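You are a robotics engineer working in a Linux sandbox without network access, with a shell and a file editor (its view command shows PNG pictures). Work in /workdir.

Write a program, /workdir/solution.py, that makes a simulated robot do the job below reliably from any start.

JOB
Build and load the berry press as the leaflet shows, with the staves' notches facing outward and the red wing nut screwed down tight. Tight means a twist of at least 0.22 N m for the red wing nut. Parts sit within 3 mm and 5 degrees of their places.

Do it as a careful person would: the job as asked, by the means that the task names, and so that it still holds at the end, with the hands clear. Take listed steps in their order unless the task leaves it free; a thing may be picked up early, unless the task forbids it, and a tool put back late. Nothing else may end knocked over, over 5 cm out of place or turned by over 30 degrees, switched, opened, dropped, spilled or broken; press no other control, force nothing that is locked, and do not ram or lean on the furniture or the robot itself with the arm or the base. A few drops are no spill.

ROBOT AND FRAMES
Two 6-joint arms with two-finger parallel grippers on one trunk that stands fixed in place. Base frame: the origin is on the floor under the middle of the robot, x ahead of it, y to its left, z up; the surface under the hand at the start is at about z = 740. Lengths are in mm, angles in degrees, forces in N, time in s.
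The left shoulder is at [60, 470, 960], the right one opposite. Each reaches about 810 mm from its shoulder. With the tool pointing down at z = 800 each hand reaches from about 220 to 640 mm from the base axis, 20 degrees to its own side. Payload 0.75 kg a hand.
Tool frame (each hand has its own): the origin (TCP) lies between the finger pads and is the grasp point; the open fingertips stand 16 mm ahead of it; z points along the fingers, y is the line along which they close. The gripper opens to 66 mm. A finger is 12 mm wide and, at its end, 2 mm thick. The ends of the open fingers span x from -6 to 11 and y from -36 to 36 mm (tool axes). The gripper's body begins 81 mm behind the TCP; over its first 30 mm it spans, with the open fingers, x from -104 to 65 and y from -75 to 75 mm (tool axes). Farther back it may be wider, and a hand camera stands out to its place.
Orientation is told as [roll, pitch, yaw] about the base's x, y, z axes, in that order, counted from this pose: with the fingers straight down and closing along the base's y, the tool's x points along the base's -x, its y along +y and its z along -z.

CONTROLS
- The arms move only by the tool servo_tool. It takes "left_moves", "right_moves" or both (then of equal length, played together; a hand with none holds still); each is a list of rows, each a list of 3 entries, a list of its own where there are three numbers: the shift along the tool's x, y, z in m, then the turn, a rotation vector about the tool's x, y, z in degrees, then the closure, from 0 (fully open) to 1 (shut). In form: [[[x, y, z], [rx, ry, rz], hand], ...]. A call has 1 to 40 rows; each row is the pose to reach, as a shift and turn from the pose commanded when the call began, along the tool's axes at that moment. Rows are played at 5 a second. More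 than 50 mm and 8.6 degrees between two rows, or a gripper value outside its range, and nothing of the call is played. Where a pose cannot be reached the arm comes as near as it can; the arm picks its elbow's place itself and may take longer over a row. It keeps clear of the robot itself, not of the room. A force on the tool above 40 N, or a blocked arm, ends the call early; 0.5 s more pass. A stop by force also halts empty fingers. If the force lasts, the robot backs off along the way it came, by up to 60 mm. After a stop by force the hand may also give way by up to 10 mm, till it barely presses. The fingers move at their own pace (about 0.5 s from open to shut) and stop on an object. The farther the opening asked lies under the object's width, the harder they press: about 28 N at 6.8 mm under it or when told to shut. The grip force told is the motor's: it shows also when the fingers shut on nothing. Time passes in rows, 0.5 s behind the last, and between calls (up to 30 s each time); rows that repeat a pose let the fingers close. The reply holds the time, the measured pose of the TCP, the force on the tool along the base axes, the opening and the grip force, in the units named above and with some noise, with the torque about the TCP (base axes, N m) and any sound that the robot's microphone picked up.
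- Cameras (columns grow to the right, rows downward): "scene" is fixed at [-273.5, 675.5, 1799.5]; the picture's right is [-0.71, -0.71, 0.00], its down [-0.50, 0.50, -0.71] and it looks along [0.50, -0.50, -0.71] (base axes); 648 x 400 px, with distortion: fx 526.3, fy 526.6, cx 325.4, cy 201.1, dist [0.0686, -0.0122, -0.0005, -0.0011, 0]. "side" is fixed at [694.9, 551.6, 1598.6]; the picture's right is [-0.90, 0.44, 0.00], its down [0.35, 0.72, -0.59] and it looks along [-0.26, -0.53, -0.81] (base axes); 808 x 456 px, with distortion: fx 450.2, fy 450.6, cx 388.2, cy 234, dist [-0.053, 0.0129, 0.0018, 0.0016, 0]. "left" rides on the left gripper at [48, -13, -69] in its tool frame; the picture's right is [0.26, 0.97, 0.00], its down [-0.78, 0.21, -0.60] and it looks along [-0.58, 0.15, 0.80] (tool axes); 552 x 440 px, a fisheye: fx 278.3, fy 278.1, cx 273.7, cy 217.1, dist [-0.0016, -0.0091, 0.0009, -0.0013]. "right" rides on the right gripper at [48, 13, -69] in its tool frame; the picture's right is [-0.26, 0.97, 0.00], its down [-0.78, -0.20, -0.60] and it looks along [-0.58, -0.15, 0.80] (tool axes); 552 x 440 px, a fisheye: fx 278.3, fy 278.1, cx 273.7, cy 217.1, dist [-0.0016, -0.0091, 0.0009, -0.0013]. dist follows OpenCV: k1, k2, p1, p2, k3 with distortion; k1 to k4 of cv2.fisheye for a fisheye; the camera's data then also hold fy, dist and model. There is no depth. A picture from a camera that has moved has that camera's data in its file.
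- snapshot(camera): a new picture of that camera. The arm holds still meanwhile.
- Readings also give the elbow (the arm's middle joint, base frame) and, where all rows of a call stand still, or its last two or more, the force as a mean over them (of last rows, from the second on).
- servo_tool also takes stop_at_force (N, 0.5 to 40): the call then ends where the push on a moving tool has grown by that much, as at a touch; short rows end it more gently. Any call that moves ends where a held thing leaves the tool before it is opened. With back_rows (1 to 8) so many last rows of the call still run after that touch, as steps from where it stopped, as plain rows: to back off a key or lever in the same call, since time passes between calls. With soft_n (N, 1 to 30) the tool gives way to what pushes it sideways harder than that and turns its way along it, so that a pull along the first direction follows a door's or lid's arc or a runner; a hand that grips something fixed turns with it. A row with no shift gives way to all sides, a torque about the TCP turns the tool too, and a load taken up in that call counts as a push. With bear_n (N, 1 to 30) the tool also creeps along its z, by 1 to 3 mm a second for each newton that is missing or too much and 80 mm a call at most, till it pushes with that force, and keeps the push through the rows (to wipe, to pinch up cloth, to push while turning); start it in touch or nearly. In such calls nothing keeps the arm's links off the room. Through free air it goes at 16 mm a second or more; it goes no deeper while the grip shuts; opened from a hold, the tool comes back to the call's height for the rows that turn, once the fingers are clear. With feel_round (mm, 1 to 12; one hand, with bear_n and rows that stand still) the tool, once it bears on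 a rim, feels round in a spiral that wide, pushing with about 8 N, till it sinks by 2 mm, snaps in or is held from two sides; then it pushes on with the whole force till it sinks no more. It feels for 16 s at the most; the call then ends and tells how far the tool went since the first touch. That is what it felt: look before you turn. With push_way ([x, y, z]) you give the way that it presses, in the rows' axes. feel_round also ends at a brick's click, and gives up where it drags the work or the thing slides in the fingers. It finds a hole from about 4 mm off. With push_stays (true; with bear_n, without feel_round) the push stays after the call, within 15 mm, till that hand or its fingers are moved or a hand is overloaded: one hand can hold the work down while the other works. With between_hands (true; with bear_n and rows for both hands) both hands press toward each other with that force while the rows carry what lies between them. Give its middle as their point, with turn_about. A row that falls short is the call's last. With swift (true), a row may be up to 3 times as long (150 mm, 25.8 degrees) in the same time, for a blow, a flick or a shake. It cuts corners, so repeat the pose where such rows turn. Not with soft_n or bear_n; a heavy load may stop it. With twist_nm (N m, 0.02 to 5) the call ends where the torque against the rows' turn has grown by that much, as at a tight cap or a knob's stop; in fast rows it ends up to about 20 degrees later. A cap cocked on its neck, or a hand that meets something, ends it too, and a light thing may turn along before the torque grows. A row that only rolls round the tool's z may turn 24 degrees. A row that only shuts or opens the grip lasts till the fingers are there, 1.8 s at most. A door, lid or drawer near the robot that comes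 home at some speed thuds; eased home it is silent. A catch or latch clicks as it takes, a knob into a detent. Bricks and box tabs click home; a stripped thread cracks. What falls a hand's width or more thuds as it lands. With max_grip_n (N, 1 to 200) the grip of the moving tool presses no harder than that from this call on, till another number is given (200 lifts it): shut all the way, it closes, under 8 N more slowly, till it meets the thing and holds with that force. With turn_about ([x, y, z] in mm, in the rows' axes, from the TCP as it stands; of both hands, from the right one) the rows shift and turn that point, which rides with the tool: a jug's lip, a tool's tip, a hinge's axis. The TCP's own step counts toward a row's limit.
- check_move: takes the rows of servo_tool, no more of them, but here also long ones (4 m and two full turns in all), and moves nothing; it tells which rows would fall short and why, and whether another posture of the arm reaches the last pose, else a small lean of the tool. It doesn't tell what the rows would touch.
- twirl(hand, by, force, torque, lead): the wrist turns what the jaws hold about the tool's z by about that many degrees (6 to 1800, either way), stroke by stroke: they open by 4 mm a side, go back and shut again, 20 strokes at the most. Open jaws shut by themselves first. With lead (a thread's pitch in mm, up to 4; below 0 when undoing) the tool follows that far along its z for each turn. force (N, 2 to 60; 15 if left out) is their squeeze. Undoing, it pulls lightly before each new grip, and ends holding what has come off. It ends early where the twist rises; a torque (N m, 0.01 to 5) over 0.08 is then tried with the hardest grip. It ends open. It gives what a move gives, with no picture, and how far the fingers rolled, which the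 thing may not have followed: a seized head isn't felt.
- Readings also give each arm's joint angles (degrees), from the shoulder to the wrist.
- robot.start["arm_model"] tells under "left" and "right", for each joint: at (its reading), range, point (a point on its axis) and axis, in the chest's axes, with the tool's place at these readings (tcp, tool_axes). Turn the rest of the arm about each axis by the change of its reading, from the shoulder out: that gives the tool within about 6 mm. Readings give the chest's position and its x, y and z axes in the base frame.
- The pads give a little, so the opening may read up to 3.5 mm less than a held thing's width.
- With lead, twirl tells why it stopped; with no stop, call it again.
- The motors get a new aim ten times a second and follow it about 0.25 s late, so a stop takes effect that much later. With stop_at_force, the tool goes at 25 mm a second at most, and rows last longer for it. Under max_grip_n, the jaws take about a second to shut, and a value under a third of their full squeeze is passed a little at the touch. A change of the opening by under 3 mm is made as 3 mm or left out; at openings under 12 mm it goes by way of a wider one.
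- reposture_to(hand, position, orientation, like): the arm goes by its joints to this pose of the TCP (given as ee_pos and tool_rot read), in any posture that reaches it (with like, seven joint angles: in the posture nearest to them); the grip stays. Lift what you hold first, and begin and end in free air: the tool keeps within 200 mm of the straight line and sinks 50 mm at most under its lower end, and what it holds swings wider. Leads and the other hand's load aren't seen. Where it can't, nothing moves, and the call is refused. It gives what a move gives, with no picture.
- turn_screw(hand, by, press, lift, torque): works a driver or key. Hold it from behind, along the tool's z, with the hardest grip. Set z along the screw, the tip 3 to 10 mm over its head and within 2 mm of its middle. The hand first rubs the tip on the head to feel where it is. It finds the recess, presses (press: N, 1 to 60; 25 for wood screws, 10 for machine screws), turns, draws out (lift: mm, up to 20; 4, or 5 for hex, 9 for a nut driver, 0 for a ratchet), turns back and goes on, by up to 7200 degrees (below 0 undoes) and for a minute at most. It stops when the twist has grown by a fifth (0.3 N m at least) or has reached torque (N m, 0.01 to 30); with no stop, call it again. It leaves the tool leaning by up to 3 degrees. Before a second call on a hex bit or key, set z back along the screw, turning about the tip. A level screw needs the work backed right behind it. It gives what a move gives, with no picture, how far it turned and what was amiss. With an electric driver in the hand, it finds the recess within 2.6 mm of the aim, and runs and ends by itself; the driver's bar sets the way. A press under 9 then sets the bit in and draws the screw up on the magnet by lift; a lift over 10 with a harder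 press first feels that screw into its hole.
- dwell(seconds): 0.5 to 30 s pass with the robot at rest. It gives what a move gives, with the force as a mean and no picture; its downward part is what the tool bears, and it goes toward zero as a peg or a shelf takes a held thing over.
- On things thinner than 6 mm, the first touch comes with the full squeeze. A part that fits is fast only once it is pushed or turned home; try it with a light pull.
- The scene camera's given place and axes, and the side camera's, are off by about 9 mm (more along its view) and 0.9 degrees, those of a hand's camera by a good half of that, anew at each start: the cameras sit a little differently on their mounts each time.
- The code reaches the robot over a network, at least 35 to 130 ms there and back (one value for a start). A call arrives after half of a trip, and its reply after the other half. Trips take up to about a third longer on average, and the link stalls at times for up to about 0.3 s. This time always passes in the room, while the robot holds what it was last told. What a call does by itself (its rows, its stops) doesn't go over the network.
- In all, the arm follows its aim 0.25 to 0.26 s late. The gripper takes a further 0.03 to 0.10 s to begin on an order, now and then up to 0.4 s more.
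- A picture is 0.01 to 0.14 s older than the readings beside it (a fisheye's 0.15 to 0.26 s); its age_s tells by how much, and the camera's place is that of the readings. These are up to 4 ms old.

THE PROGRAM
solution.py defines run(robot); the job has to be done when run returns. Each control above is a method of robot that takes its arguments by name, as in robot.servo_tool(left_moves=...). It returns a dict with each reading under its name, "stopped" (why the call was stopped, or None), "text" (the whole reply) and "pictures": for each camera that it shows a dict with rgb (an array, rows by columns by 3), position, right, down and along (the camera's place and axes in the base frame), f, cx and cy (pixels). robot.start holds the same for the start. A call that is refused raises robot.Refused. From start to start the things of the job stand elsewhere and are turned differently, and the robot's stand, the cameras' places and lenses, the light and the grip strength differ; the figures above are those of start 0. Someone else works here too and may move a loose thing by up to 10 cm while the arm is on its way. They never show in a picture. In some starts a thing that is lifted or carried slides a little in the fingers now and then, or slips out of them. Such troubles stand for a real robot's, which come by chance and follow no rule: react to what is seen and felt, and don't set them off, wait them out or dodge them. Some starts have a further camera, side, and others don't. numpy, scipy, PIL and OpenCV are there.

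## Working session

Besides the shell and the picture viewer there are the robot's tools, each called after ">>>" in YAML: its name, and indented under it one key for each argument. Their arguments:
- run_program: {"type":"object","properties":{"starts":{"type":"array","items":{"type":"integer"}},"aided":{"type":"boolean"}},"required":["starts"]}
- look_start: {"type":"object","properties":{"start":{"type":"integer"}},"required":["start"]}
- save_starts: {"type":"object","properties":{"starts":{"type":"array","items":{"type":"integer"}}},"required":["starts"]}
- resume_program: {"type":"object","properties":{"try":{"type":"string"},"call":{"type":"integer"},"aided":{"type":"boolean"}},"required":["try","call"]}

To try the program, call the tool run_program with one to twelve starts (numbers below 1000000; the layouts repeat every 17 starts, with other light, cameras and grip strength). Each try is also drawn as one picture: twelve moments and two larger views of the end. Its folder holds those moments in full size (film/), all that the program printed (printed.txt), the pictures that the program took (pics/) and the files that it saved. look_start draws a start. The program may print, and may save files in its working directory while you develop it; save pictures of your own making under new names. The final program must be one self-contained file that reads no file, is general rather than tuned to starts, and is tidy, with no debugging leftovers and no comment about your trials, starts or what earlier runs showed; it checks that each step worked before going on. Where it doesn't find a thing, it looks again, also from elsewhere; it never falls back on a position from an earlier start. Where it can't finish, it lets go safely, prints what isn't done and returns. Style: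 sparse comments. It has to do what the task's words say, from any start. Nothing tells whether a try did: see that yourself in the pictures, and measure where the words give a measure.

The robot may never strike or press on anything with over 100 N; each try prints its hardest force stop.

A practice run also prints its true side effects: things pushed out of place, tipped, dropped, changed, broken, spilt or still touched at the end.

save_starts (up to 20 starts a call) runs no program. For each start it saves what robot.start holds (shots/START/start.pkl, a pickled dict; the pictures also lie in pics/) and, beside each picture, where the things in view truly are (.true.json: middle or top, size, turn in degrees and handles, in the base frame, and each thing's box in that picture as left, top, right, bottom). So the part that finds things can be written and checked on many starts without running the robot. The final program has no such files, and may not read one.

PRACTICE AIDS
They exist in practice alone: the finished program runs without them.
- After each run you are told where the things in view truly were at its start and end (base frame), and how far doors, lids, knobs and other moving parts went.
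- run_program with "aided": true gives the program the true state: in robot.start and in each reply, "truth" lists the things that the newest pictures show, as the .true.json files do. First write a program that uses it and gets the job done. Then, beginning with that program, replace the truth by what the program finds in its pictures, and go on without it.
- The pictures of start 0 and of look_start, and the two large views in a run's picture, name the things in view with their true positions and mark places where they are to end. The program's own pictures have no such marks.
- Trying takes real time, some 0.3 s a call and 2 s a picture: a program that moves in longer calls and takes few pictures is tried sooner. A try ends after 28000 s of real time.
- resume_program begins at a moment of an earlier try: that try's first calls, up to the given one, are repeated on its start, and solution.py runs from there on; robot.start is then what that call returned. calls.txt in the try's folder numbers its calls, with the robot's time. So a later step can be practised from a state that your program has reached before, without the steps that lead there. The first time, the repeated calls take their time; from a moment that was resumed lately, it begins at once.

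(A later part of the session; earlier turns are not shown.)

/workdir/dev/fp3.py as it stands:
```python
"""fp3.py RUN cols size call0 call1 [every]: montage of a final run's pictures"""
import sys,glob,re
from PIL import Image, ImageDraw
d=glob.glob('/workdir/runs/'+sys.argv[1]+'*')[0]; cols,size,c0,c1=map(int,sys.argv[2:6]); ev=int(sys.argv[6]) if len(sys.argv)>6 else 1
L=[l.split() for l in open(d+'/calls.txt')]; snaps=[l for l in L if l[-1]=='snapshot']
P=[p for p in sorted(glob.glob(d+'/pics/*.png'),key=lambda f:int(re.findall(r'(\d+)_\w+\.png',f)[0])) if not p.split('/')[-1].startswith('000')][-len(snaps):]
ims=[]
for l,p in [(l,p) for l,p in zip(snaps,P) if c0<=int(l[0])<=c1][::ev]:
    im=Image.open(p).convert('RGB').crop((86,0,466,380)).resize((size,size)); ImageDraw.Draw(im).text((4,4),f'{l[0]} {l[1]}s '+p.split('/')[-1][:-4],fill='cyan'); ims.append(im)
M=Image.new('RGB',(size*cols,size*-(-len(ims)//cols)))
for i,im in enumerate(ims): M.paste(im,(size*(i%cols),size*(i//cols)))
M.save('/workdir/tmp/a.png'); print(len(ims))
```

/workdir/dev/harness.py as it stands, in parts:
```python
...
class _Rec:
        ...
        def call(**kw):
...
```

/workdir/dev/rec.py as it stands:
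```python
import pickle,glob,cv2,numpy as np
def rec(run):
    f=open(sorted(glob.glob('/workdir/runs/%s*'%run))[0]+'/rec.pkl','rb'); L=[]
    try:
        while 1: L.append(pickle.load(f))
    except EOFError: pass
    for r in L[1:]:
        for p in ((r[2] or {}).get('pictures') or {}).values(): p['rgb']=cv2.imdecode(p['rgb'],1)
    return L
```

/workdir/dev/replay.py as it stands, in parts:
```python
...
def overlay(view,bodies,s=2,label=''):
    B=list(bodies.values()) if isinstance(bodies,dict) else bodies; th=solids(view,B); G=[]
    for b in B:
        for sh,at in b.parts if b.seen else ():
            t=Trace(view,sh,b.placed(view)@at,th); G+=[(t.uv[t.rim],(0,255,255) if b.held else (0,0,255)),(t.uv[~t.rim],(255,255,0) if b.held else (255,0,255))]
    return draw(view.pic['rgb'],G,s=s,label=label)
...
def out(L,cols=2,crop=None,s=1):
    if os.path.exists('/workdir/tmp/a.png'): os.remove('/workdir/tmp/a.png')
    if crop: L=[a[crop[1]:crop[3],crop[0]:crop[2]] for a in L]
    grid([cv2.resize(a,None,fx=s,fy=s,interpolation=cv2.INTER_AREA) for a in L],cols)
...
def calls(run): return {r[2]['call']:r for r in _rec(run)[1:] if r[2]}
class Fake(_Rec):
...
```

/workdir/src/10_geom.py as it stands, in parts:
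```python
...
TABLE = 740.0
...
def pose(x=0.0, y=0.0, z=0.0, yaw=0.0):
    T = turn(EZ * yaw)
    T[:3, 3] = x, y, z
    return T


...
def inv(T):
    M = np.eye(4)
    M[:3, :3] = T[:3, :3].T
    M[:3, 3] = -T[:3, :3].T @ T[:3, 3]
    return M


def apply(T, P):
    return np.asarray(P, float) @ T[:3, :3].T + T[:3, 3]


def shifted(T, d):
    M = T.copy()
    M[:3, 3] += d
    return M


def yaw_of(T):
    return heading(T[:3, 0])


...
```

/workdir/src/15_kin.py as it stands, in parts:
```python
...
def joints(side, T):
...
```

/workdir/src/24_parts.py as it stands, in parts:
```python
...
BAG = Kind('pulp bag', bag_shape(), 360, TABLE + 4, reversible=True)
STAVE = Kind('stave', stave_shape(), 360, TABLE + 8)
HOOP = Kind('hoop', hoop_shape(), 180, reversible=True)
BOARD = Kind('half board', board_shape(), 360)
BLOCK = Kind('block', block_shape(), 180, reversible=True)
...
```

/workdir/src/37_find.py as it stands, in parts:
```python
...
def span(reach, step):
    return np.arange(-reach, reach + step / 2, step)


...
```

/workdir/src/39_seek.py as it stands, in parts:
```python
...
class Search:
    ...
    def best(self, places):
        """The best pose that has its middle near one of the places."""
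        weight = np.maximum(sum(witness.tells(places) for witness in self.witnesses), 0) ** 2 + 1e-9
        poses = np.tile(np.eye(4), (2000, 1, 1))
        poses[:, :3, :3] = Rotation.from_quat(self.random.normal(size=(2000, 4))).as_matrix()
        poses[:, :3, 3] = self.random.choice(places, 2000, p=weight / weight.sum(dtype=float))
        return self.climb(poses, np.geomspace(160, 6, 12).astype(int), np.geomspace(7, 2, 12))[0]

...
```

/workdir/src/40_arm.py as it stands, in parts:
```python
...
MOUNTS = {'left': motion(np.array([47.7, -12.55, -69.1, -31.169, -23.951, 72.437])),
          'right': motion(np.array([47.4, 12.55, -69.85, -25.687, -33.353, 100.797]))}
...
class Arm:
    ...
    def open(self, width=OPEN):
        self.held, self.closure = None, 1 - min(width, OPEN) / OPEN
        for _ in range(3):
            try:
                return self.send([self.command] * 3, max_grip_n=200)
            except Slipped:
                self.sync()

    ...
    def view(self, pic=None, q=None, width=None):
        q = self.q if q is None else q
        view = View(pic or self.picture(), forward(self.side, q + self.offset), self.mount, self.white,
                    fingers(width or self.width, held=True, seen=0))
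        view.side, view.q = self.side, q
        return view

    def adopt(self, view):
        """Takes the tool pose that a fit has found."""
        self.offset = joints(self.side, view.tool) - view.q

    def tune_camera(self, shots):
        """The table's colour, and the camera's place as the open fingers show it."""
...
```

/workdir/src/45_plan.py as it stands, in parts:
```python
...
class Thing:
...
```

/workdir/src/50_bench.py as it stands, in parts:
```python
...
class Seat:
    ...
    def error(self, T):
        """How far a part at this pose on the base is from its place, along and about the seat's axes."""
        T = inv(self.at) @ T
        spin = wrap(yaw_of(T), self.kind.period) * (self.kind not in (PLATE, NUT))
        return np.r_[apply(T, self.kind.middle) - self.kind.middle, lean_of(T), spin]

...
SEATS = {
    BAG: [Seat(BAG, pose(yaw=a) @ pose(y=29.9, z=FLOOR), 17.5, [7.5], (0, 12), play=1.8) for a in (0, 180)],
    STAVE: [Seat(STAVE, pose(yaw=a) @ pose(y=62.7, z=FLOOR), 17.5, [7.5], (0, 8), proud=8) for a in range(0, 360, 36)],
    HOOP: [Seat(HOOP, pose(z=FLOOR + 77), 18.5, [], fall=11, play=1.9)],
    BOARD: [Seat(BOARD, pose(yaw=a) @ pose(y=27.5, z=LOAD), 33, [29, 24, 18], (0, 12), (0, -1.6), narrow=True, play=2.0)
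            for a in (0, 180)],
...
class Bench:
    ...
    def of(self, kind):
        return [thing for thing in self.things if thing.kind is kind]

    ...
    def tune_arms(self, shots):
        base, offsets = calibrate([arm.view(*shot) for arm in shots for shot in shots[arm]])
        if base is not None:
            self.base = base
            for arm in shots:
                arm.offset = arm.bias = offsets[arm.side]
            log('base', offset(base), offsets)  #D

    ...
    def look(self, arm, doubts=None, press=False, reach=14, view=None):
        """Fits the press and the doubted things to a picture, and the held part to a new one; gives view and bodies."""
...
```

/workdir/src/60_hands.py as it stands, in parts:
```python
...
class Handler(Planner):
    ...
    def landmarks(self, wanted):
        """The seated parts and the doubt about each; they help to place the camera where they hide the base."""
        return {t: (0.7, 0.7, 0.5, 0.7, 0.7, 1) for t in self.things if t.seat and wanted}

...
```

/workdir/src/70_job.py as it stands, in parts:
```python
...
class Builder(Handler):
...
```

View /workdir/tmp/a.png

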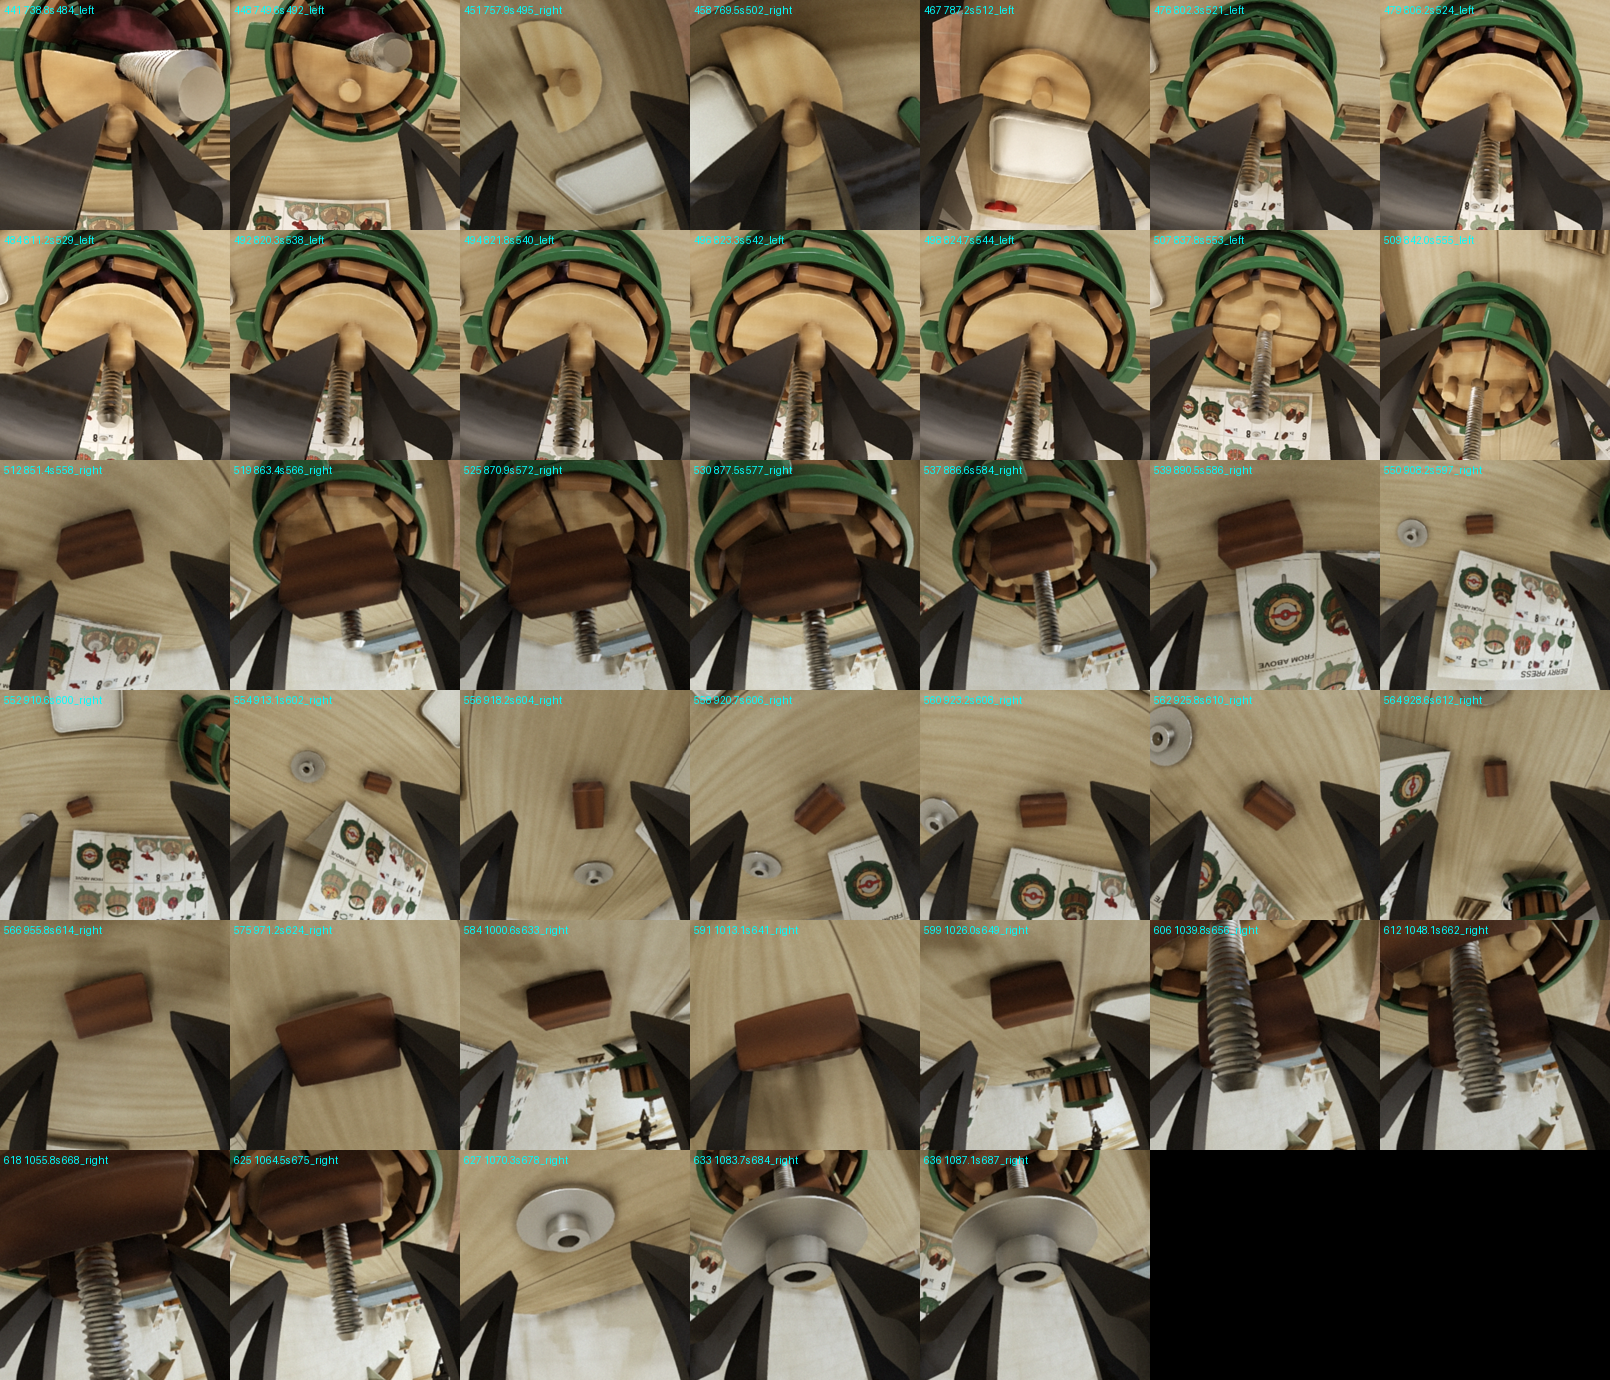

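```bash
cd /workdir; python3 dev/fp3.py 039_start226 8 200 470 720; cat dev/harness.py | head -80; cat dev/bias5.py
```

```text
53


# ---------------------------------------------------------------- dev harness
import pickle as _pk, time as _time, os as _os, traceback as _tb, sys as _sys
np.set_printoptions(precision=1, suppress=True, linewidth=200)
RESUME = None
_S = dict(calls=0, pics=0, t0=_time.time(), log=None, rec=None, clock=0, shows=0)
def log(*a):
    if _S['log'] is None: _S['log'] = open('log.txt', 'w')
    print('[%d %.0f]' % (_S['calls'], _S['clock']), *['%.2f' % x if isinstance(x, (float, np.floating)) else x for x in a], file=_S['log'], flush=True)
def show(view, bodies):
    _os.makedirs('ov', exist_ok=True); B = list(bodies.values()); th = solids(view, B)
    a = (255 * (view.pic['rgb'][:, :, ::-1] / 255.) ** .7).astype(np.uint8); a = cv2.resize(a, None, fx=2, fy=2, interpolation=cv2.INTER_CUBIC)
    for b in B:
        for s, at in b.parts if b.seen else ():
            t = Trace(view, s, b.placed(view) @ at, th)
            for u, r in zip(t.uv, t.rim): cv2.circle(a, tuple((((u + .5) * 2 - .5) * 16).astype(int).tolist()), 14, (0, 255, 255) if b.held else (0, 0, 255) if r else (255, 0, 255), -1, cv2.LINE_AA, 4)
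    _S['shows'] += 1; cv2.imwrite('ov/%03d_%d.jpg' % (_S['calls'], _S['shows']), a[::-1, ::-1], [1, 85])
class _Pk(_pk.Pickler):
    def persistent_id(s, o):
        if isinstance(o, _Rec): return ('robot',)
        if isinstance(o, Kind): return ('kind', [k for k, v in globals().items() if v is o][0])
        if isinstance(o, Grasp): return ('grasp', *[(list(GRASPS).index(k), w.index(o)) for k, v in GRASPS.items() for w in [v + RIGHTING.get(k, [])] if o in w][0])
        if isinstance(o, Seat): return ('seat', list(SEATS).index(o.kind), SEATS[o.kind].index(o))
    def reducer_override(s, o):
        if type(o) in (Arm, Thing): return (dict, (), None, None, iter([('__cls', type(o).__name__)] + list(o.__dict__.items())))
        return NotImplemented
def true_error(b, t):
    tr = _S.get('truth') or []; tr = tr.get('things', tr) if isinstance(tr, dict) else tr
    base = [x for x in tr if x['name'] == 'press base']; p = apply(t.T, t.kind.middle)
    c = [x for x in tr if x['name'].split()[-1] == t.kind.name.split()[-1] and norm(x['centre'] - p) < 14]
    if not c or not t.seat: return ''
    B = pose(*base[0]['centre'][:2], TABLE, yaw_of(b.base)) @ pose(y=8.4) if base else b.base
    S = B @ t.seat.at; d = apply(inv(S), c[0]['centre'])
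    return 'TRUE%s %s yaw %.1f tilt %s base %s' % ('' if base else '?', d[:3] - [0, 0, t.kind.middle[2]], wrap(c[0]['yaw'] - yaw_of(S), 180), c[0]['tilt'], (B - b.base)[:2, 3])
def true_pose(kind, T):
    tr = _S.get('truth') or []; tr = tr.get('things', tr) if isinstance(tr, dict) else tr; p = apply(T, kind.middle)
    c = sorted([x for x in tr if x['name'].split()[-1] == kind.name.split()[-1]], key=lambda x: norm(x['centre'] - p))
    return 'TRUE %s tilt %s' % (p - c[0]['centre'], c[0]['tilt']) if c else ''
def mark(b, name):
    _os.makedirs('ck', exist_ok=True); log('MARK', name, 'real %.0f' % (_time.time() - _S['t0']))
    _keep(b)
def _keep(b):
    try: _os.makedirs('ck', exist_ok=True); _Pk(open('ck/%d.pkl' % _S['calls'], 'wb')).dump(b.__dict__)
    except Exception as e: log('NOKEEP', e)
def revive(b):
    _S['b'] = b
    if not RESUME: return b
    class U(_pk.Unpickler):
        def persistent_load(s, p): return b.arms['left'].robot if p[0] == 'robot' else globals()[p[1]] if p[0] == 'kind' else (lambda k: GRASPS[k] + RIGHTING.get(k, []))(list(GRASPS)[p[1]])[p[2]] if p[0] == 'grasp' else SEATS[list(SEATS)[p[1]]][p[2]]
    memo = {}
    def back(o):
        if id(o) in memo: return memo[id(o)]
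        if isinstance(o, dict) and '__cls' in o:
            x = memo[id(o)] = object.__new__(globals()[o['__cls']]); x.__dict__.update({k: back(v) if k != 'reply' else v for k, v in o.items() if k != '__cls'}); return x
        if isinstance(o, Counter): return o
        if isinstance(o, dict): return {k: back(v) for k, v in o.items()}
        return [back(v) for v in o] if isinstance(o, list) else o
    d = U(open(RESUME, 'rb')).load(); b.__dict__.update(back(d)); _S['calls'] = int(RESUME.split('/')[-1][:-4]); return b
class _Rec:
    def __init__(s, r): s.r, s.start, s.Refused = r, r.start, r.Refused; s.f = open('rec.pkl', 'wb'); _pk.dump({k: v for k, v in r.start.items() if k != 'pictures'}, s.f)
    def __getattr__(s, name):
        def call(**kw):
            try: out = getattr(s.r, name)(**kw)
            except s.Refused as e: log('REFUSED', name, e); _pk.dump((name, kw, None), s.f); raise
            _S['calls'] += 1; _S['clock'] = out.get('clock', _S['clock'])
            keep = dict(out); _S['truth'] = out.get('truth', _S.get('truth'))
            if out.get('pictures'): keep['pictures'] = {k: dict(p, rgb=cv2.imencode('.png', p['rgb'])[1]) for k, p in out['pictures'].items()}
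            keep['call'] = _S['calls']; _pk.dump((name, kw, keep), s.f); s.f.flush()
            if name == 'snapshot' and _S.get('b'): _keep(_S['b'])
            if 'sound' in out['text'].lower() or 'hear' in out['text'].lower(): log('SOUND', [l for l in out['text'].split('\n') if 'sound' in l.lower() or 'hear' in l.lower()])
            return out
        return call
_run = run
def run(robot):
    try: _run(_Rec(robot))
    except Exception: log(_tb.format_exc()); print(_tb.format_exc().split('\n')[-2][:100])
    log('END real %.0f' % (_time.time() - _S['t0']))
from replay import *
import replay,re
replay.log=lambda *a:None
rows=[]
for d in sorted(sum([glob.glob('/workdir/runs/%s*'%a) for a in sys.argv[1:]],[])):
    run=os.path.basename(d); g=None; gate=None
    for l in open(d+'/log.txt'):
        m=re.match(r'\[(\d+) \d+\] (move \w+ (\d+)|seated hoop|gate)',l)
        if not m: continue
        if m[3]: g=int(m[3]); continue
        c=int(m[1])
        if m[2]=='gate': gate=c; continue
        b=state(run,c); h,=b.of(HOOP); h.T[2,3]=TABLE+h.seat.at[2,3]; h.jammed=False; u=unit((b.arm.tool[:3,3]-h.T[:3,3])[:2])
        b.wedged=lambda *a:False; b.inspect(b.arm,h); e=(h.T-b.base)[:2,3]
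        a=state(run,gate); arm=a.arm; a.look(arm); slid=offset(inv(inv(arm.grasp.T))@arm.grip)
        rows.append((g,e@u,u[0]*e[1]-u[1]*e[0])); print(run[4:],c,g,np.array(rows[-1][1:]),'grip',slid[:3],end=' | ' if len(rows)%2 else '\n')
    calls.cache_clear()
rows=np.array(rows); print()
for name,k in (('lug',rows[:,0]>=50),('ring',rows[:,0]<50)): print(name,k.sum(),rows[k,1:].mean(0),rows[k,1:].std(0))
```

View /workdir/tmp/a.png

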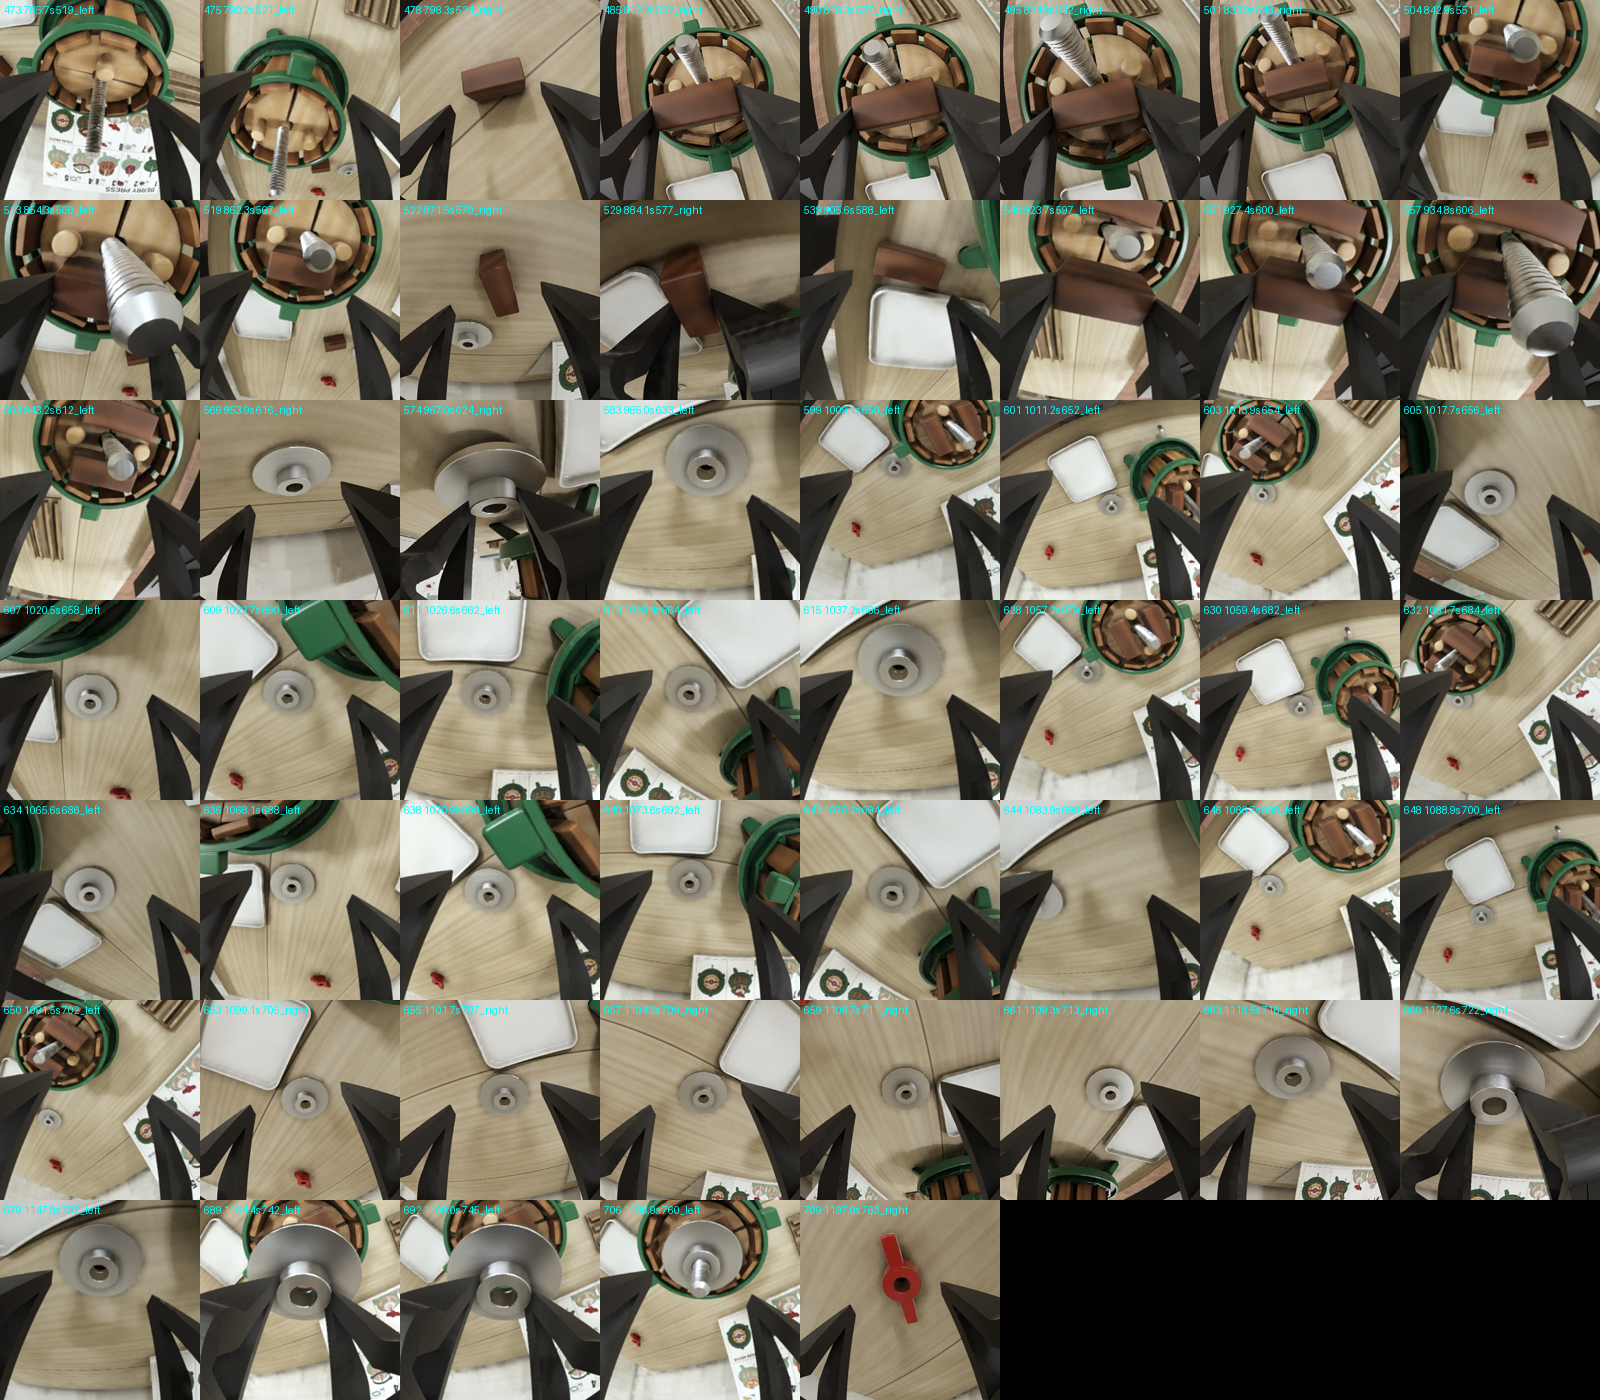

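```bash
cd /workdir; cat dev/replay.py; for f in bias.py bias2.py bias6.py endstat2.py; do echo "## $f"; head -c 1500 dev/$f; done; cat runs/039_start227/pics/553_left.json | tr -d ' \n' | cut -c1-700; echo; grep -n "#D" src/60_hands.py | cut -c1-200
```

```text
"""state(run,call) -> builder at that checkpoint, whose arms' picture() gives the recorded one"""
from tools import *
from rec import rec as _rec
import functools,time
use(globals()); exec(open('/workdir/dev/harness.py').read())
def log(*a): print(*['%.2f'%x if isinstance(x,(float,np.floating)) else x for x in a])
SHOWN=[]
def overlay(view,bodies,s=2,label=''):
    B=list(bodies.values()) if isinstance(bodies,dict) else bodies; th=solids(view,B); G=[]
    for b in B:
        for sh,at in b.parts if b.seen else ():
            t=Trace(view,sh,b.placed(view)@at,th); G+=[(t.uv[t.rim],(0,255,255) if b.held else (0,0,255)),(t.uv[~t.rim],(255,255,0) if b.held else (255,0,255))]
    return draw(view.pic['rgb'],G,s=s,label=label)
def show(view,bodies): SHOWN.append((view,bodies))
def out(L,cols=2,crop=None,s=1):
    if os.path.exists('/workdir/tmp/a.png'): os.remove('/workdir/tmp/a.png')
    if crop: L=[a[crop[1]:crop[3],crop[0]:crop[2]] for a in L]
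    grid([cv2.resize(a,None,fx=s,fy=s,interpolation=cv2.INTER_AREA) for a in L],cols)
@functools.lru_cache(3)
def calls(run): return {r[2]['call']:r for r in _rec(run)[1:] if r[2]}
class Fake(_Rec):
    start=pickle.load(open('/workdir/shots/0/start.pkl','rb'))
    def __init__(s,run,call): s.run,s.call=run,call
    def snapshot(s,camera): return calls(s.run)[s.call][2]
def state(run,call):
    global RESUME
    RESUME=sorted(glob.glob('/workdir/runs/%s*'%run))[0]+'/ck/%d.pkl'%call
    b=revive(Builder(Fake(run,call)))
    try: b.arm=b.arms[calls(run)[call][1]['camera']]
    except KeyError: pass
    return b
## bias.py
from replay import *
import re
from endstat2 import w
def axis(t):
    b=[x for x in t if x['name']=='press base']; S=np.array([x['centre'][:2] for x in t if x['name']=='oak stave' and abs(x['centre'][2]-837.5)<1])
    if not b or len(S)<10: return None
    c=S.mean(0); return b[0]['centre'],c,b[0]['yaw']+np.mean([w(np.degrees(np.arctan2(*(s-c)[::-1]))-90-b[0]['yaw'],36) for s in S])
cases=[]
for d in sorted(sum([glob.glob('/workdir/runs/%s*'%a) for a in ('026','027','028','030')],[])):
    run=os.path.basename(d); R=dict(pickle.load(open(d+'/truth.pkl','rb'))); ax=next((a for t in list(R.values())[::-1] for a in [axis(t)] if a),None)
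    if not ax: continue
    for l in open(d+'/log.txt'):
        m=re.match(r'\[(\d+) \d+\] seated (pulp bag|hoop|half board|block)',l)
        if not m or int(m[1]) not in R: continue
        c=int(m[1]); t=R[c]; b0=[x for x in t if x['name']=='press base']
        if not b0 or b0[0]['centre']!=ax[0]: continue
        try: b=state(run,c)
        except Exception as e: print(run,c,'no',e); continue
        kind={'pulp bag':BAG,'hoop':HOOP,'half board':BOARD,'block':BLOCK}[m[2]]
        if kind is HOOP:
            for th in b.of(HOOP): th.T[2,3]=TABLE+SEATS[HOOP][0].at[2,3]
        B=pose(*ax[1],TABLE,yaw_of(b.base)+w(ax[2]-yaw_of(b.base),36)); truth={}
        for i,th in enumerate(b.things):
            if th.kind is kind and th.seat:
                p=apply(th.T,kind.middle); x=[x for x in t if x['name'].split()[-1]==kind.name.split()[-1] and## bias2.py
from replay import *
import replay
from multiprocessing import Pool
cases=pickle.load(open('/workdir/tmp/cases.pkl','rb'))
def log(*a): pass
def show(*a): pass
def setup(c):
    b=Builder(Fake('x',0)); a=b.arms[c['side']]; a.q,a.offset,a.mount,a.white,a.width=c['q'],c['offset'],c['mount'],c['white'],c['width']; b.base=c['base']
    for k,T,s in c['things']:
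        t=Thing(list(SEATS)[k],T); t.seat=None if s is None else SEATS[t.kind][s]; b.things.append(t)
    return b,a
def base_v(b,a,pic,kind,extra=lambda b:{},reach=12):
    mates=[t for t in b.of(kind) if t.seat]
    for t in mates: t.T=pose(*t.T[:2,3],TABLE+t.seat.at[2,3],yaw_of(t.T))
    view,bodies=b.look(a,extra(b)|{t:(2,2,0,0,0,3) for t in mates},True,reach,a.view(pic))
    return view,bodies
def spindle(k):
    s=Shape('steel').lathe([(0, 57), (6.9, 57), (6.9, SPINDLE_TOP - 4), (3.9, SPINDLE_TOP), (0, SPINDLE_TOP)],hide=(1,),weight=k); PRESS[1]=(s,np.eye(4))
def one(args):
    global ARM_DOUBT
    name,i=args; c=cases[i]; b,a=setup(c); kind={'pulp bag':BAG,'hoop':HOOP,'half board':BOARD,'block':BLOCK}[c['kind']]
    replay.log=log; replay.show=show; spindle(1); replay.ARM_DOUBT=(4,4,3,.6,.6,.6); extra=lambda b:{}
    for v in name.split('+'):
        if v[0]=='s': spindle(float(v[1:]))
        if v[0]=='r': r=float(v[1:]); replay.ARM_DOUBT=(4,4,3,r,r,r)
        if v[0]=='t': extra=lambda b:{t:(0.3,0.7,0.3,1,0.5,0.5) for t in b.of(STAVE) if t.seat}
        if v[0]=='u': extra=lambda b:{t:(0.3,0.3,0.3,.5,0.3,0.5) for ## bias6.py
from replay import *
import replay,re
replay.log=lambda *a:None
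rows={}
for d in sorted(sum([glob.glob('/workdir/runs/%s*'%a) for a in sys.argv[2:]],[])):
    run=os.path.basename(d); isn=False
    for l in open(d+'/log.txt'):
        m=re.match(r'\[\d+ \d+\] move \w+ (\d+) lean (\d+) \[(.*?)\] \[(.*?)\] True',l)
        if m: g,lean=int(m[1]),int(m[2]); goal=np.array(m[4].split(),float); isn=norm(np.array(m[3].split(),float)-goal)<10
        m=re.match(r'\[(\d+) \d+\] settled \[(.*?)\]',l)
        if m: st=np.array(m[2].split(),float)
        m=re.match(r'\[(\d+) \d+\] seated '+sys.argv[1]+r' score \S+ \[(.*?)\]',l)
        if not m: continue
        c=int(m[1]); v=np.array(m[2].split(),float); b=state(run,c); t=min((t for t in b.things if t.seat and t.kind.name==sys.argv[1]),key=lambda t:norm(t.T[:3,3]-goal))
        e=(b.base@t.seat.at)[:2,:2]@v[:2]; x=unit(b.arm.tool[:2,0]); r=unit((t.T[:3,3]-SHOULDER[b.arm.side])[:2]); cr=lambda u:u[0]*e[1]-u[1]*e[0]
        if v[2]<1: rows.setdefault(isn,[]).append((lean,*v[:2],e@x,cr(x),e@r,cr(r),*(e+st[:2]))); print(run[9:],c,b.arm.side[0],'N'*isn,np.array(rows[isn][-1]),st[:3])
    calls.cache_clear()
for k,v in rows.items(): v=np.array(v); print(k,len(v),'lean,seat,tool,radial,world-resid',v.mean(0),v.std(0))
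## endstat2.py
import sys,glob,pickle,numpy as np,os
np.set_printoptions(precision=1,suppress=True,linewidth=200)
def w(a,p): return (a+p/2)%p-p/2
def errs(t):
    t=t.get('things',t) if isinstance(t,dict) else t
    b=[x for x in t if x['name']=='press base']; S=np.array([x['centre'][:2] for x in t if x['name']=='oak stave' and abs(x['centre'][2]-837.5)<1])
    if not b or len(S)<10: return None
    c=S.mean(0); yaw=b[0]['yaw']+np.mean([w(np.degrees(np.arctan2(*(s-c)[::-1]))-90-b[0]['yaw'],36) for s in S]); a=np.radians(yaw); R=np.array([[np.cos(a),np.sin(a)],[-np.sin(a),np.cos(a)]])
    out={}
    for x in t:
        k={'green hoop':(0,0,875),'pulp bag':(0,29.5,821),'half board':(0,27.5,872),'press block':(24,0,884)}.get(x['name'])
        if k and abs(x['centre'][2]-k[2])<2:
            p=R@(x['centre'][:2]-c); s=min((1,-1),key=lambda s:np.hypot(p[0]-s*k[0],p[1]-s*k[1])); e=p-s*np.array(k[:2])
            out.setdefault(x['name'].split()[-1],[]).append(np.r_[R.T@e,s*e])
    return out
if __name__=='__main__':
    A={}
    for d in sorted(sum([glob.glob('/workdir/runs/%s*'%a) for a in sys.argv[1:]],[])):
        R=pickle.load(open(d+'/truth.pkl','rb')); e=next((e for _,t in R[::-1] for e in [errs(t)] if e),None)
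        if e:
            print(os.path.basename(d),*[f'{k} {x[:2]}' for k,v in e.items() for x in v])
            for k,v in e.items(): A.setdefault(k,[]).extend(v)
    for k,v in A.items(): v=np.array(v); print(k,len(v),'mean world/seat',v.mean(0),'sd',v.std(0),'max',np.linalg.n{"position":[278.3,121.1,1001.0],"right":[0.1107,0.9935,-0.0279],"down":[0.6863,-0.0561,0.7251],"along":[0.7187,-0.0993,-0.6881],"f":278.3,"cx":273.7,"cy":217.1,"fy":278.1,"dist":[-0.0016,-0.0091,0.0009,-0.0013],"model":"fisheye","age_s":0.232}

38:            log('fine after all', kind.name, thing.seat.error(inv(self.base) @ thing.T), true_error(self, thing))  #D
49:        log('gripped', arm.width, grasp.width, arm.reply[arm.side + '_grasp_force'], change(goal, arm.tool))  #D
54:            log('gripped again', arm.width, change(goal, arm.tool))  #D
78:            log('rack', [round(sum(b[t].score for t in mates), 1) for b in (bodies, flipped)])  #D
83:        log('sight', kind.name, 'score %.2f merit %.2f' % (bodies[thing].score, good), bodies[thing].d, change(arm.tool, view.tool))  #D
113:            log('gate', d)  #D
132:        log('sunk to', height, arm.miss(T, arm.grip[:3, 3]), arm.force)  #D
193:            log('SNAGGED', gap(inv(arm.grasp.T), arm.grip))  #D
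257:        log('PLACED', thing.kind.name, 'score %.2f' % bodies[thing].score, error)  #D
270:            log('seated' if t is thing else 'mate', t.kind.name, 'score %.2f' % bodies[t].score, t.seat.error(inv(self.base) @ t.T), 'AMISS' * bool(t.amiss), true_error(self, t))  #D
281:        log('leans', np.array(leans))  #D
288:        log('RECOVER', thing and thing.kind.name, 'held' * bool(arm.held), 'dropped' * bool(dropped), arm.tool[:3, 3], arm.width)  #D
```

```bash
cd /workdir/dev; cat > track.py <<'E'
"""track.py START call[:b]... : boards' errors in a final run's pictures (b = number of blocks seated)"""
from replay import *
import replay,re,json
from PIL import Image
replay.log=lambda *a:None
def w(a,p): return (a+p/2)%p-p/2
def load(start):
    l=[l for f in glob.glob('/workdir/tmp/j*.txt') for l in open(f) if l.startswith(start+'|')][0]
    F=[np.array(f.split(),float) for f in l.split('|')[1:]]; S=F[1].reshape(-1,2); c=S.mean(0)
    yaw=F[0][2]+np.mean([w(np.degrees(np.arctan2(*(s-c)[::-1]))-90-F[0][2],36) for s in S])
    d=sorted(glob.glob('/workdir/runs/0*_start'+start))[-1]
    snaps=[int(l.split()[0]) for l in open(d+'/calls.txt') if 'snapshot' in l]
    P=[p for p in sorted(glob.glob(d+'/pics/*.png'),key=lambda f:int(re.findall(r'(\d+)_\w+\.png',f)[0])) if not p.split('/')[-1].startswith('000')][-len(snaps):]
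    return pose(*c,TABLE,yaw),F,dict(zip(snaps,P))
def getpic(p): return dict(json.load(open(p[:-3]+'json')),rgb=np.array(Image.open(p).convert('RGB'))),p[:-4].split('_')[-1]
def qof(pic,side):
    C=np.eye(4); C[:3,:3]=np.transpose([pic['right'],pic['down'],pic['along']]); C[:3,:3]=Rotation.from_matrix(C[:3,:3]).as_matrix(); C[:3,3]=pic['position']
    return joints(side,C@inv(MOUNTS[side]))
def bench(start):
    B,F,P=load(start); b=Builder(Fake('x',0)); b.base=B
    for side,a in b.arms.items():
        shots=[(pic,qof(pic,side)) for c,p in P.items() if c<40 for pic,s in [getpic(p)] if s==side]; a.width=65.9; a.tune_camera(shots); a.shots=shots
    return b,B,F,P
def put(b,kind,n=99):
    for s in SEATS[kind][:n]: t=Thing(kind,b.base@s.at); t.seat=s; b.things.append(t)
if __name__=='__main__':
    b,B,F,P=bench(sys.argv[1]); b.tune_arms({a:a.shots for a in b.arms.values()}); b.base=B
    for k in (BAG,STAVE,HOOP,BOARD): put(b,k)
    p=apply(inv(B),[*F[4][:2],0]); s=np.sign(p[1]); print('truth board',int(s<0),p[:2]*s-[0,27.5],'%.1f'%w(F[4][3]-yaw_of(B),180)); L=[]
    for arg in sys.argv[2:]:
        c=int(arg.split(':')[0]); pic,side=getpic(P[c]); a=b.arms[side]; a.q=qof(pic,side); b.things=[t for t in b.things if t.kind is not BLOCK]
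        if ':' in arg: put(b,BLOCK)
        for t in b.things: t.T=B@t.seat.at
        doubts=b.landmarks(True)|{t:(2,2,0,0,0,3) for t in b.of(BOARD)+b.of(BLOCK)}; best=None
        for sh in sorted(product(span(24,12),span(24,12),[0]),key=norm):
            v=a.view(pic); v.tool=shifted(v.tool,sh); v,bd=b.look(a,doubts,True,16,v)
            if best is None or v.score>best[0].score: best=v,bd
            if v.score>0.5: break
        a.adopt(best[0]); out_=''
        for name,dd in (('plain',{}),('marks',b.landmarks(True))):
            v,bd=b.look(a,dd|{t:(2,2,0,0,0,3) for t in b.of(BOARD)},True,12,a.view(pic))
            out_+=' | %s %.2f'%(name,v.score)+''.join(' %s %.2f'%(t.seat.error(inv(B)@bd[t].T)[[0,1,4]],bd[t].score) for t in b.of(BOARD))
        print(c,side[0],out_); L.append(overlay(v,bd,2,str(c))[:760,170:930])
    out(L,3,s=.7)
E
python3 track.py 227 448 507 509; cp ../tmp/a.png ../tmp/b.png; python3 track.py 226 473 475 504:b 519:b 563:b; python3 fp3.py 038_start219 8 100 400 500; grep snapshot ../runs/038_start219/calls.txt | awk '$1>400&&$1<520{printf "%s ",$1}'
```

```text
truth board 0 [-0.8  3. ] 2.5
448 l  | plain 0.46 [ 0.8 -1.  -0.7] 0.73 [-0.2 -0.5  1.7] 0.11 | marks 0.62 [ 0.6 -0.7 -0.2] 0.72 [-0.2 -0.3  1.6] 0.11
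507 l  | plain 0.66 [-0.2  1.8  1.6] 0.70 [ 0.  -1.2  1.1] 0.57 | marks 0.60 [-0.2  2.   1.7] 0.71 [-0.1 -1.2  1.2] 0.57
509 l  | plain 0.63 [-1.3  2.6  0.7] 0.55 [ 0.5 -1.7  1.6] 0.61 | marks 0.63 [-1.   2.6  2.5] 0.59 [-0.1 -1.5  1.2] 0.61
truth board 1 [-1.7 -2.6] -0.1
473 l  | plain 0.65 [ 1.   1.3 -1.6] 0.79 [-1.1 -1.3 -0.4] 0.55 | marks 0.60 [ 1.1  1.7 -1.8] 0.78 [-0.8 -1.3 -0.8] 0.55
475 l  | plain 0.62 [ 0.5  1.6 -1.7] 0.57 [-1.  -1.9 -0.4] 0.60 | marks 0.62 [ 0.9  1.7 -1.7] 0.58 [-1.  -1.7 -0.7] 0.61
504 l  | plain 0.59 [ 0.9  1.3 -1. ] 0.63 [-0.9 -2.6 -1.1] 0.55 | marks 0.56 [ 0.5  1.7 -1. ] 0.63 [-0.7 -2.1 -0.8] 0.56
519 l  | plain 0.62 [ 0.9  1.4 -1. ] 0.66 [-1.  -2.8 -1.2] 0.61 | marks 0.58 [ 0.8  1.7 -1.1] 0.63 [-0.8 -2.3 -1.4] 0.63
563 l  | plain 0.52 [ 0.6  1.3 -1.4] 0.54 [-0.6 -2.1 -1. ] 0.48 | marks 0.58 [ 0.8  1.7 -1.5] 0.52 [-0.8 -2.1 -1. ] 0.48
17
410 418 425 433 437 440 444 450 453 464 468 480 482 486 492 498 501 503 511 516 
```

View /workdir/tmp/b.png

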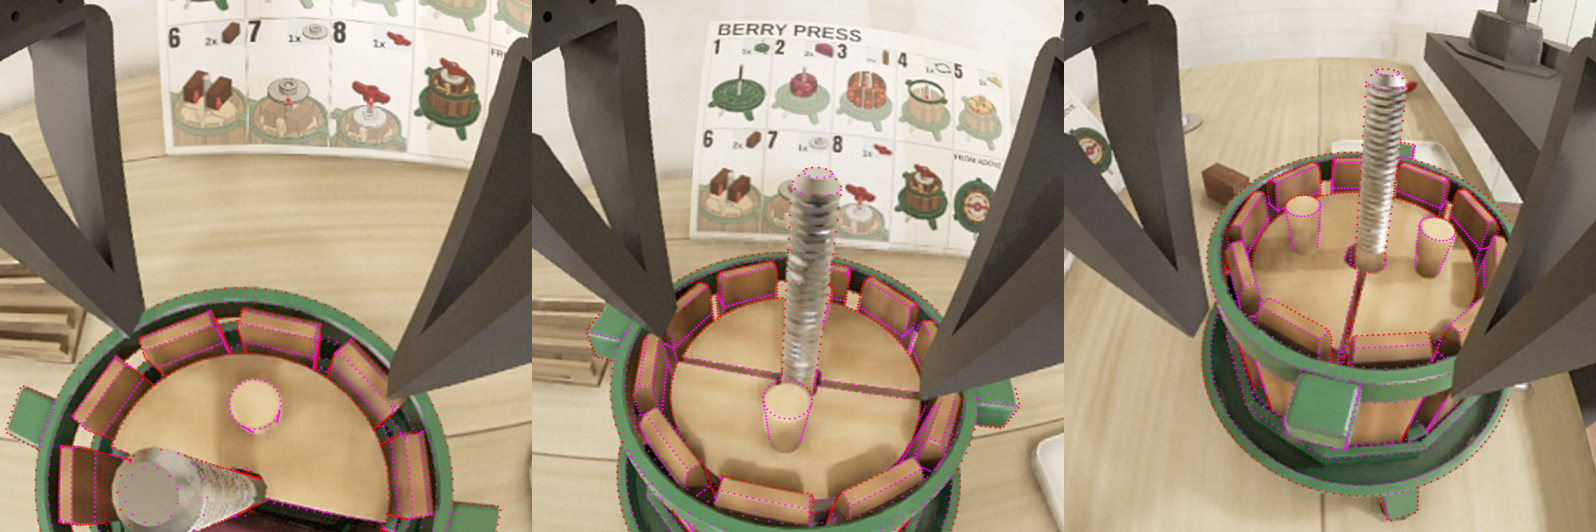

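```bash
cd /workdir; cat dev/ed.py; sed -n 250,284p src/60_hands.py | cut -c1-170; grep -n "rejects\|amiss" src/*.py | cut -c1-170; cp -r src tmp/src_v1
```

```text
def edit(p,*pairs):
    p='/workdir/'+p; s=open(p).read()
    for a,b in pairs:
        assert s.count(a)==1,(p,s.count(a),a); s=s.replace(a,b)
    open(p,'w').write(s)
def between(p,a,b,new):
    p='/workdir/'+p; s=open(p).read(); i=s.index(a); j=s.index(b,i+1) if b else len(s); open(p,'w').write(s[:i]+new+s[j:])
            arm.open()

    def inspect(self, arm, thing):
        """Measures how a part and its mate sit in their seats, and marks those that have to be set again."""
        pic = arm.picture()
        view, bodies = self.look(arm, {thing: (2, 2, 3, 3, 3, 3)}, True, 12, arm.view(pic))
        error = thing.seat.error(inv(self.base) @ bodies[thing].T)
        log('PLACED', thing.kind.name, 'score %.2f' % bodies[thing].score, error)  #D
        mates = [thing]
        if thing.seat.play and error[2] < 4:
            mates = [t for t in self.of(thing.kind) if t.seat]
            for t in mates:
                t.T = pose(*t.T[:2, 3], TABLE + t.seat.at[2, 3], yaw_of(t.T))
            doubts = self.landmarks(thing.kind is HOOP) | {t: (2, 2, 0, 0, 0, 3) for t in mates}
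            view, bodies = self.look(arm, doubts, True, 12, arm.view(pic))
        arm.adopt(view)
        for t in mates:
            if t is thing or bodies[t].score > 0.55:
                t.T = bodies[t].T
                t.amiss = t.jammed or t.seat.rejects(inv(self.base) @ t.T) or bodies[t].score < 0.3
            log('seated' if t is thing else 'mate', t.kind.name, 'score %.2f' % bodies[t].score, t.seat.error(inv(self.base) @ t.T), 'AMISS' * bool(t.amiss), true_error(s
        if thing.kind is STAVE and not thing.amiss:
            thing.T = self.base @ thing.seat.at
        if thing.kind is HOOP and self.wedged(arm, pic):
            thing.amiss = thing.jammed = True

    def wedged(self, arm, pic):
        """Whether the hoop holds a stave tipped inward, where it would stand in the way of the boards."""
        staves, top = [t for t in self.of(STAVE) if t.seat], np.array([0, -7, 95])
        bodies = self.look(arm, {t: (0.3, 1, 0.3, 2, 0.5, 0.5) for t in staves}, True, 10, arm.view(pic))[1]
        leans = [top[1] - apply(inv(t.T) @ bodies[t].T, top)[1] for t in staves if bodies[t].score > 0.4]
        log('leans', np.array(leans))  #D
        return max(leans, default=0) > 2.5

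    def recover(self, arm):
src/45_plan.py:85:        self.amiss = self.jammed = self.shaken = False
src/50_bench.py:25:    def rejects(self, T):
src/50_bench.py:207:        shaken, thing.shaken, thing.seat, thing.amiss = thing.shaken, True, None, False
src/60_hands.py:37:        if thing.amiss and not thing.jammed and not thing.seat.rejects(inv(self.base) @ thing.T):
src/60_hands.py:39:            thing.amiss = False
src/60_hands.py:61:        thing.seat, thing.amiss, thing.jammed = None, False, False
src/60_hands.py:269:                t.amiss = t.jammed or t.seat.rejects(inv(self.base) @ t.T) or bodies[t].score < 0.3
src/60_hands.py:270:            log('seated' if t is thing else 'mate', t.kind.name, 'score %.2f' % bodies[t].score, t.seat.error(inv(self.base) @ t.T), 'AMISS' * bool(t.
src/60_hands.py:271:        if thing.kind is STAVE and not thing.amiss:
src/60_hands.py:274:            thing.amiss = thing.jammed = True
src/60_hands.py:303:                thing.amiss = True
src/70_job.py:113:            done = [t.seat for t in self.of(kind) if t.seat and (not t.amiss or resets[t.seat] > 3)]
src/70_job.py:208:                self.of(HOOP)[0].amiss = True
src/70_job.py:214:        good = [t.seat for t in self.things if not t.amiss]
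```

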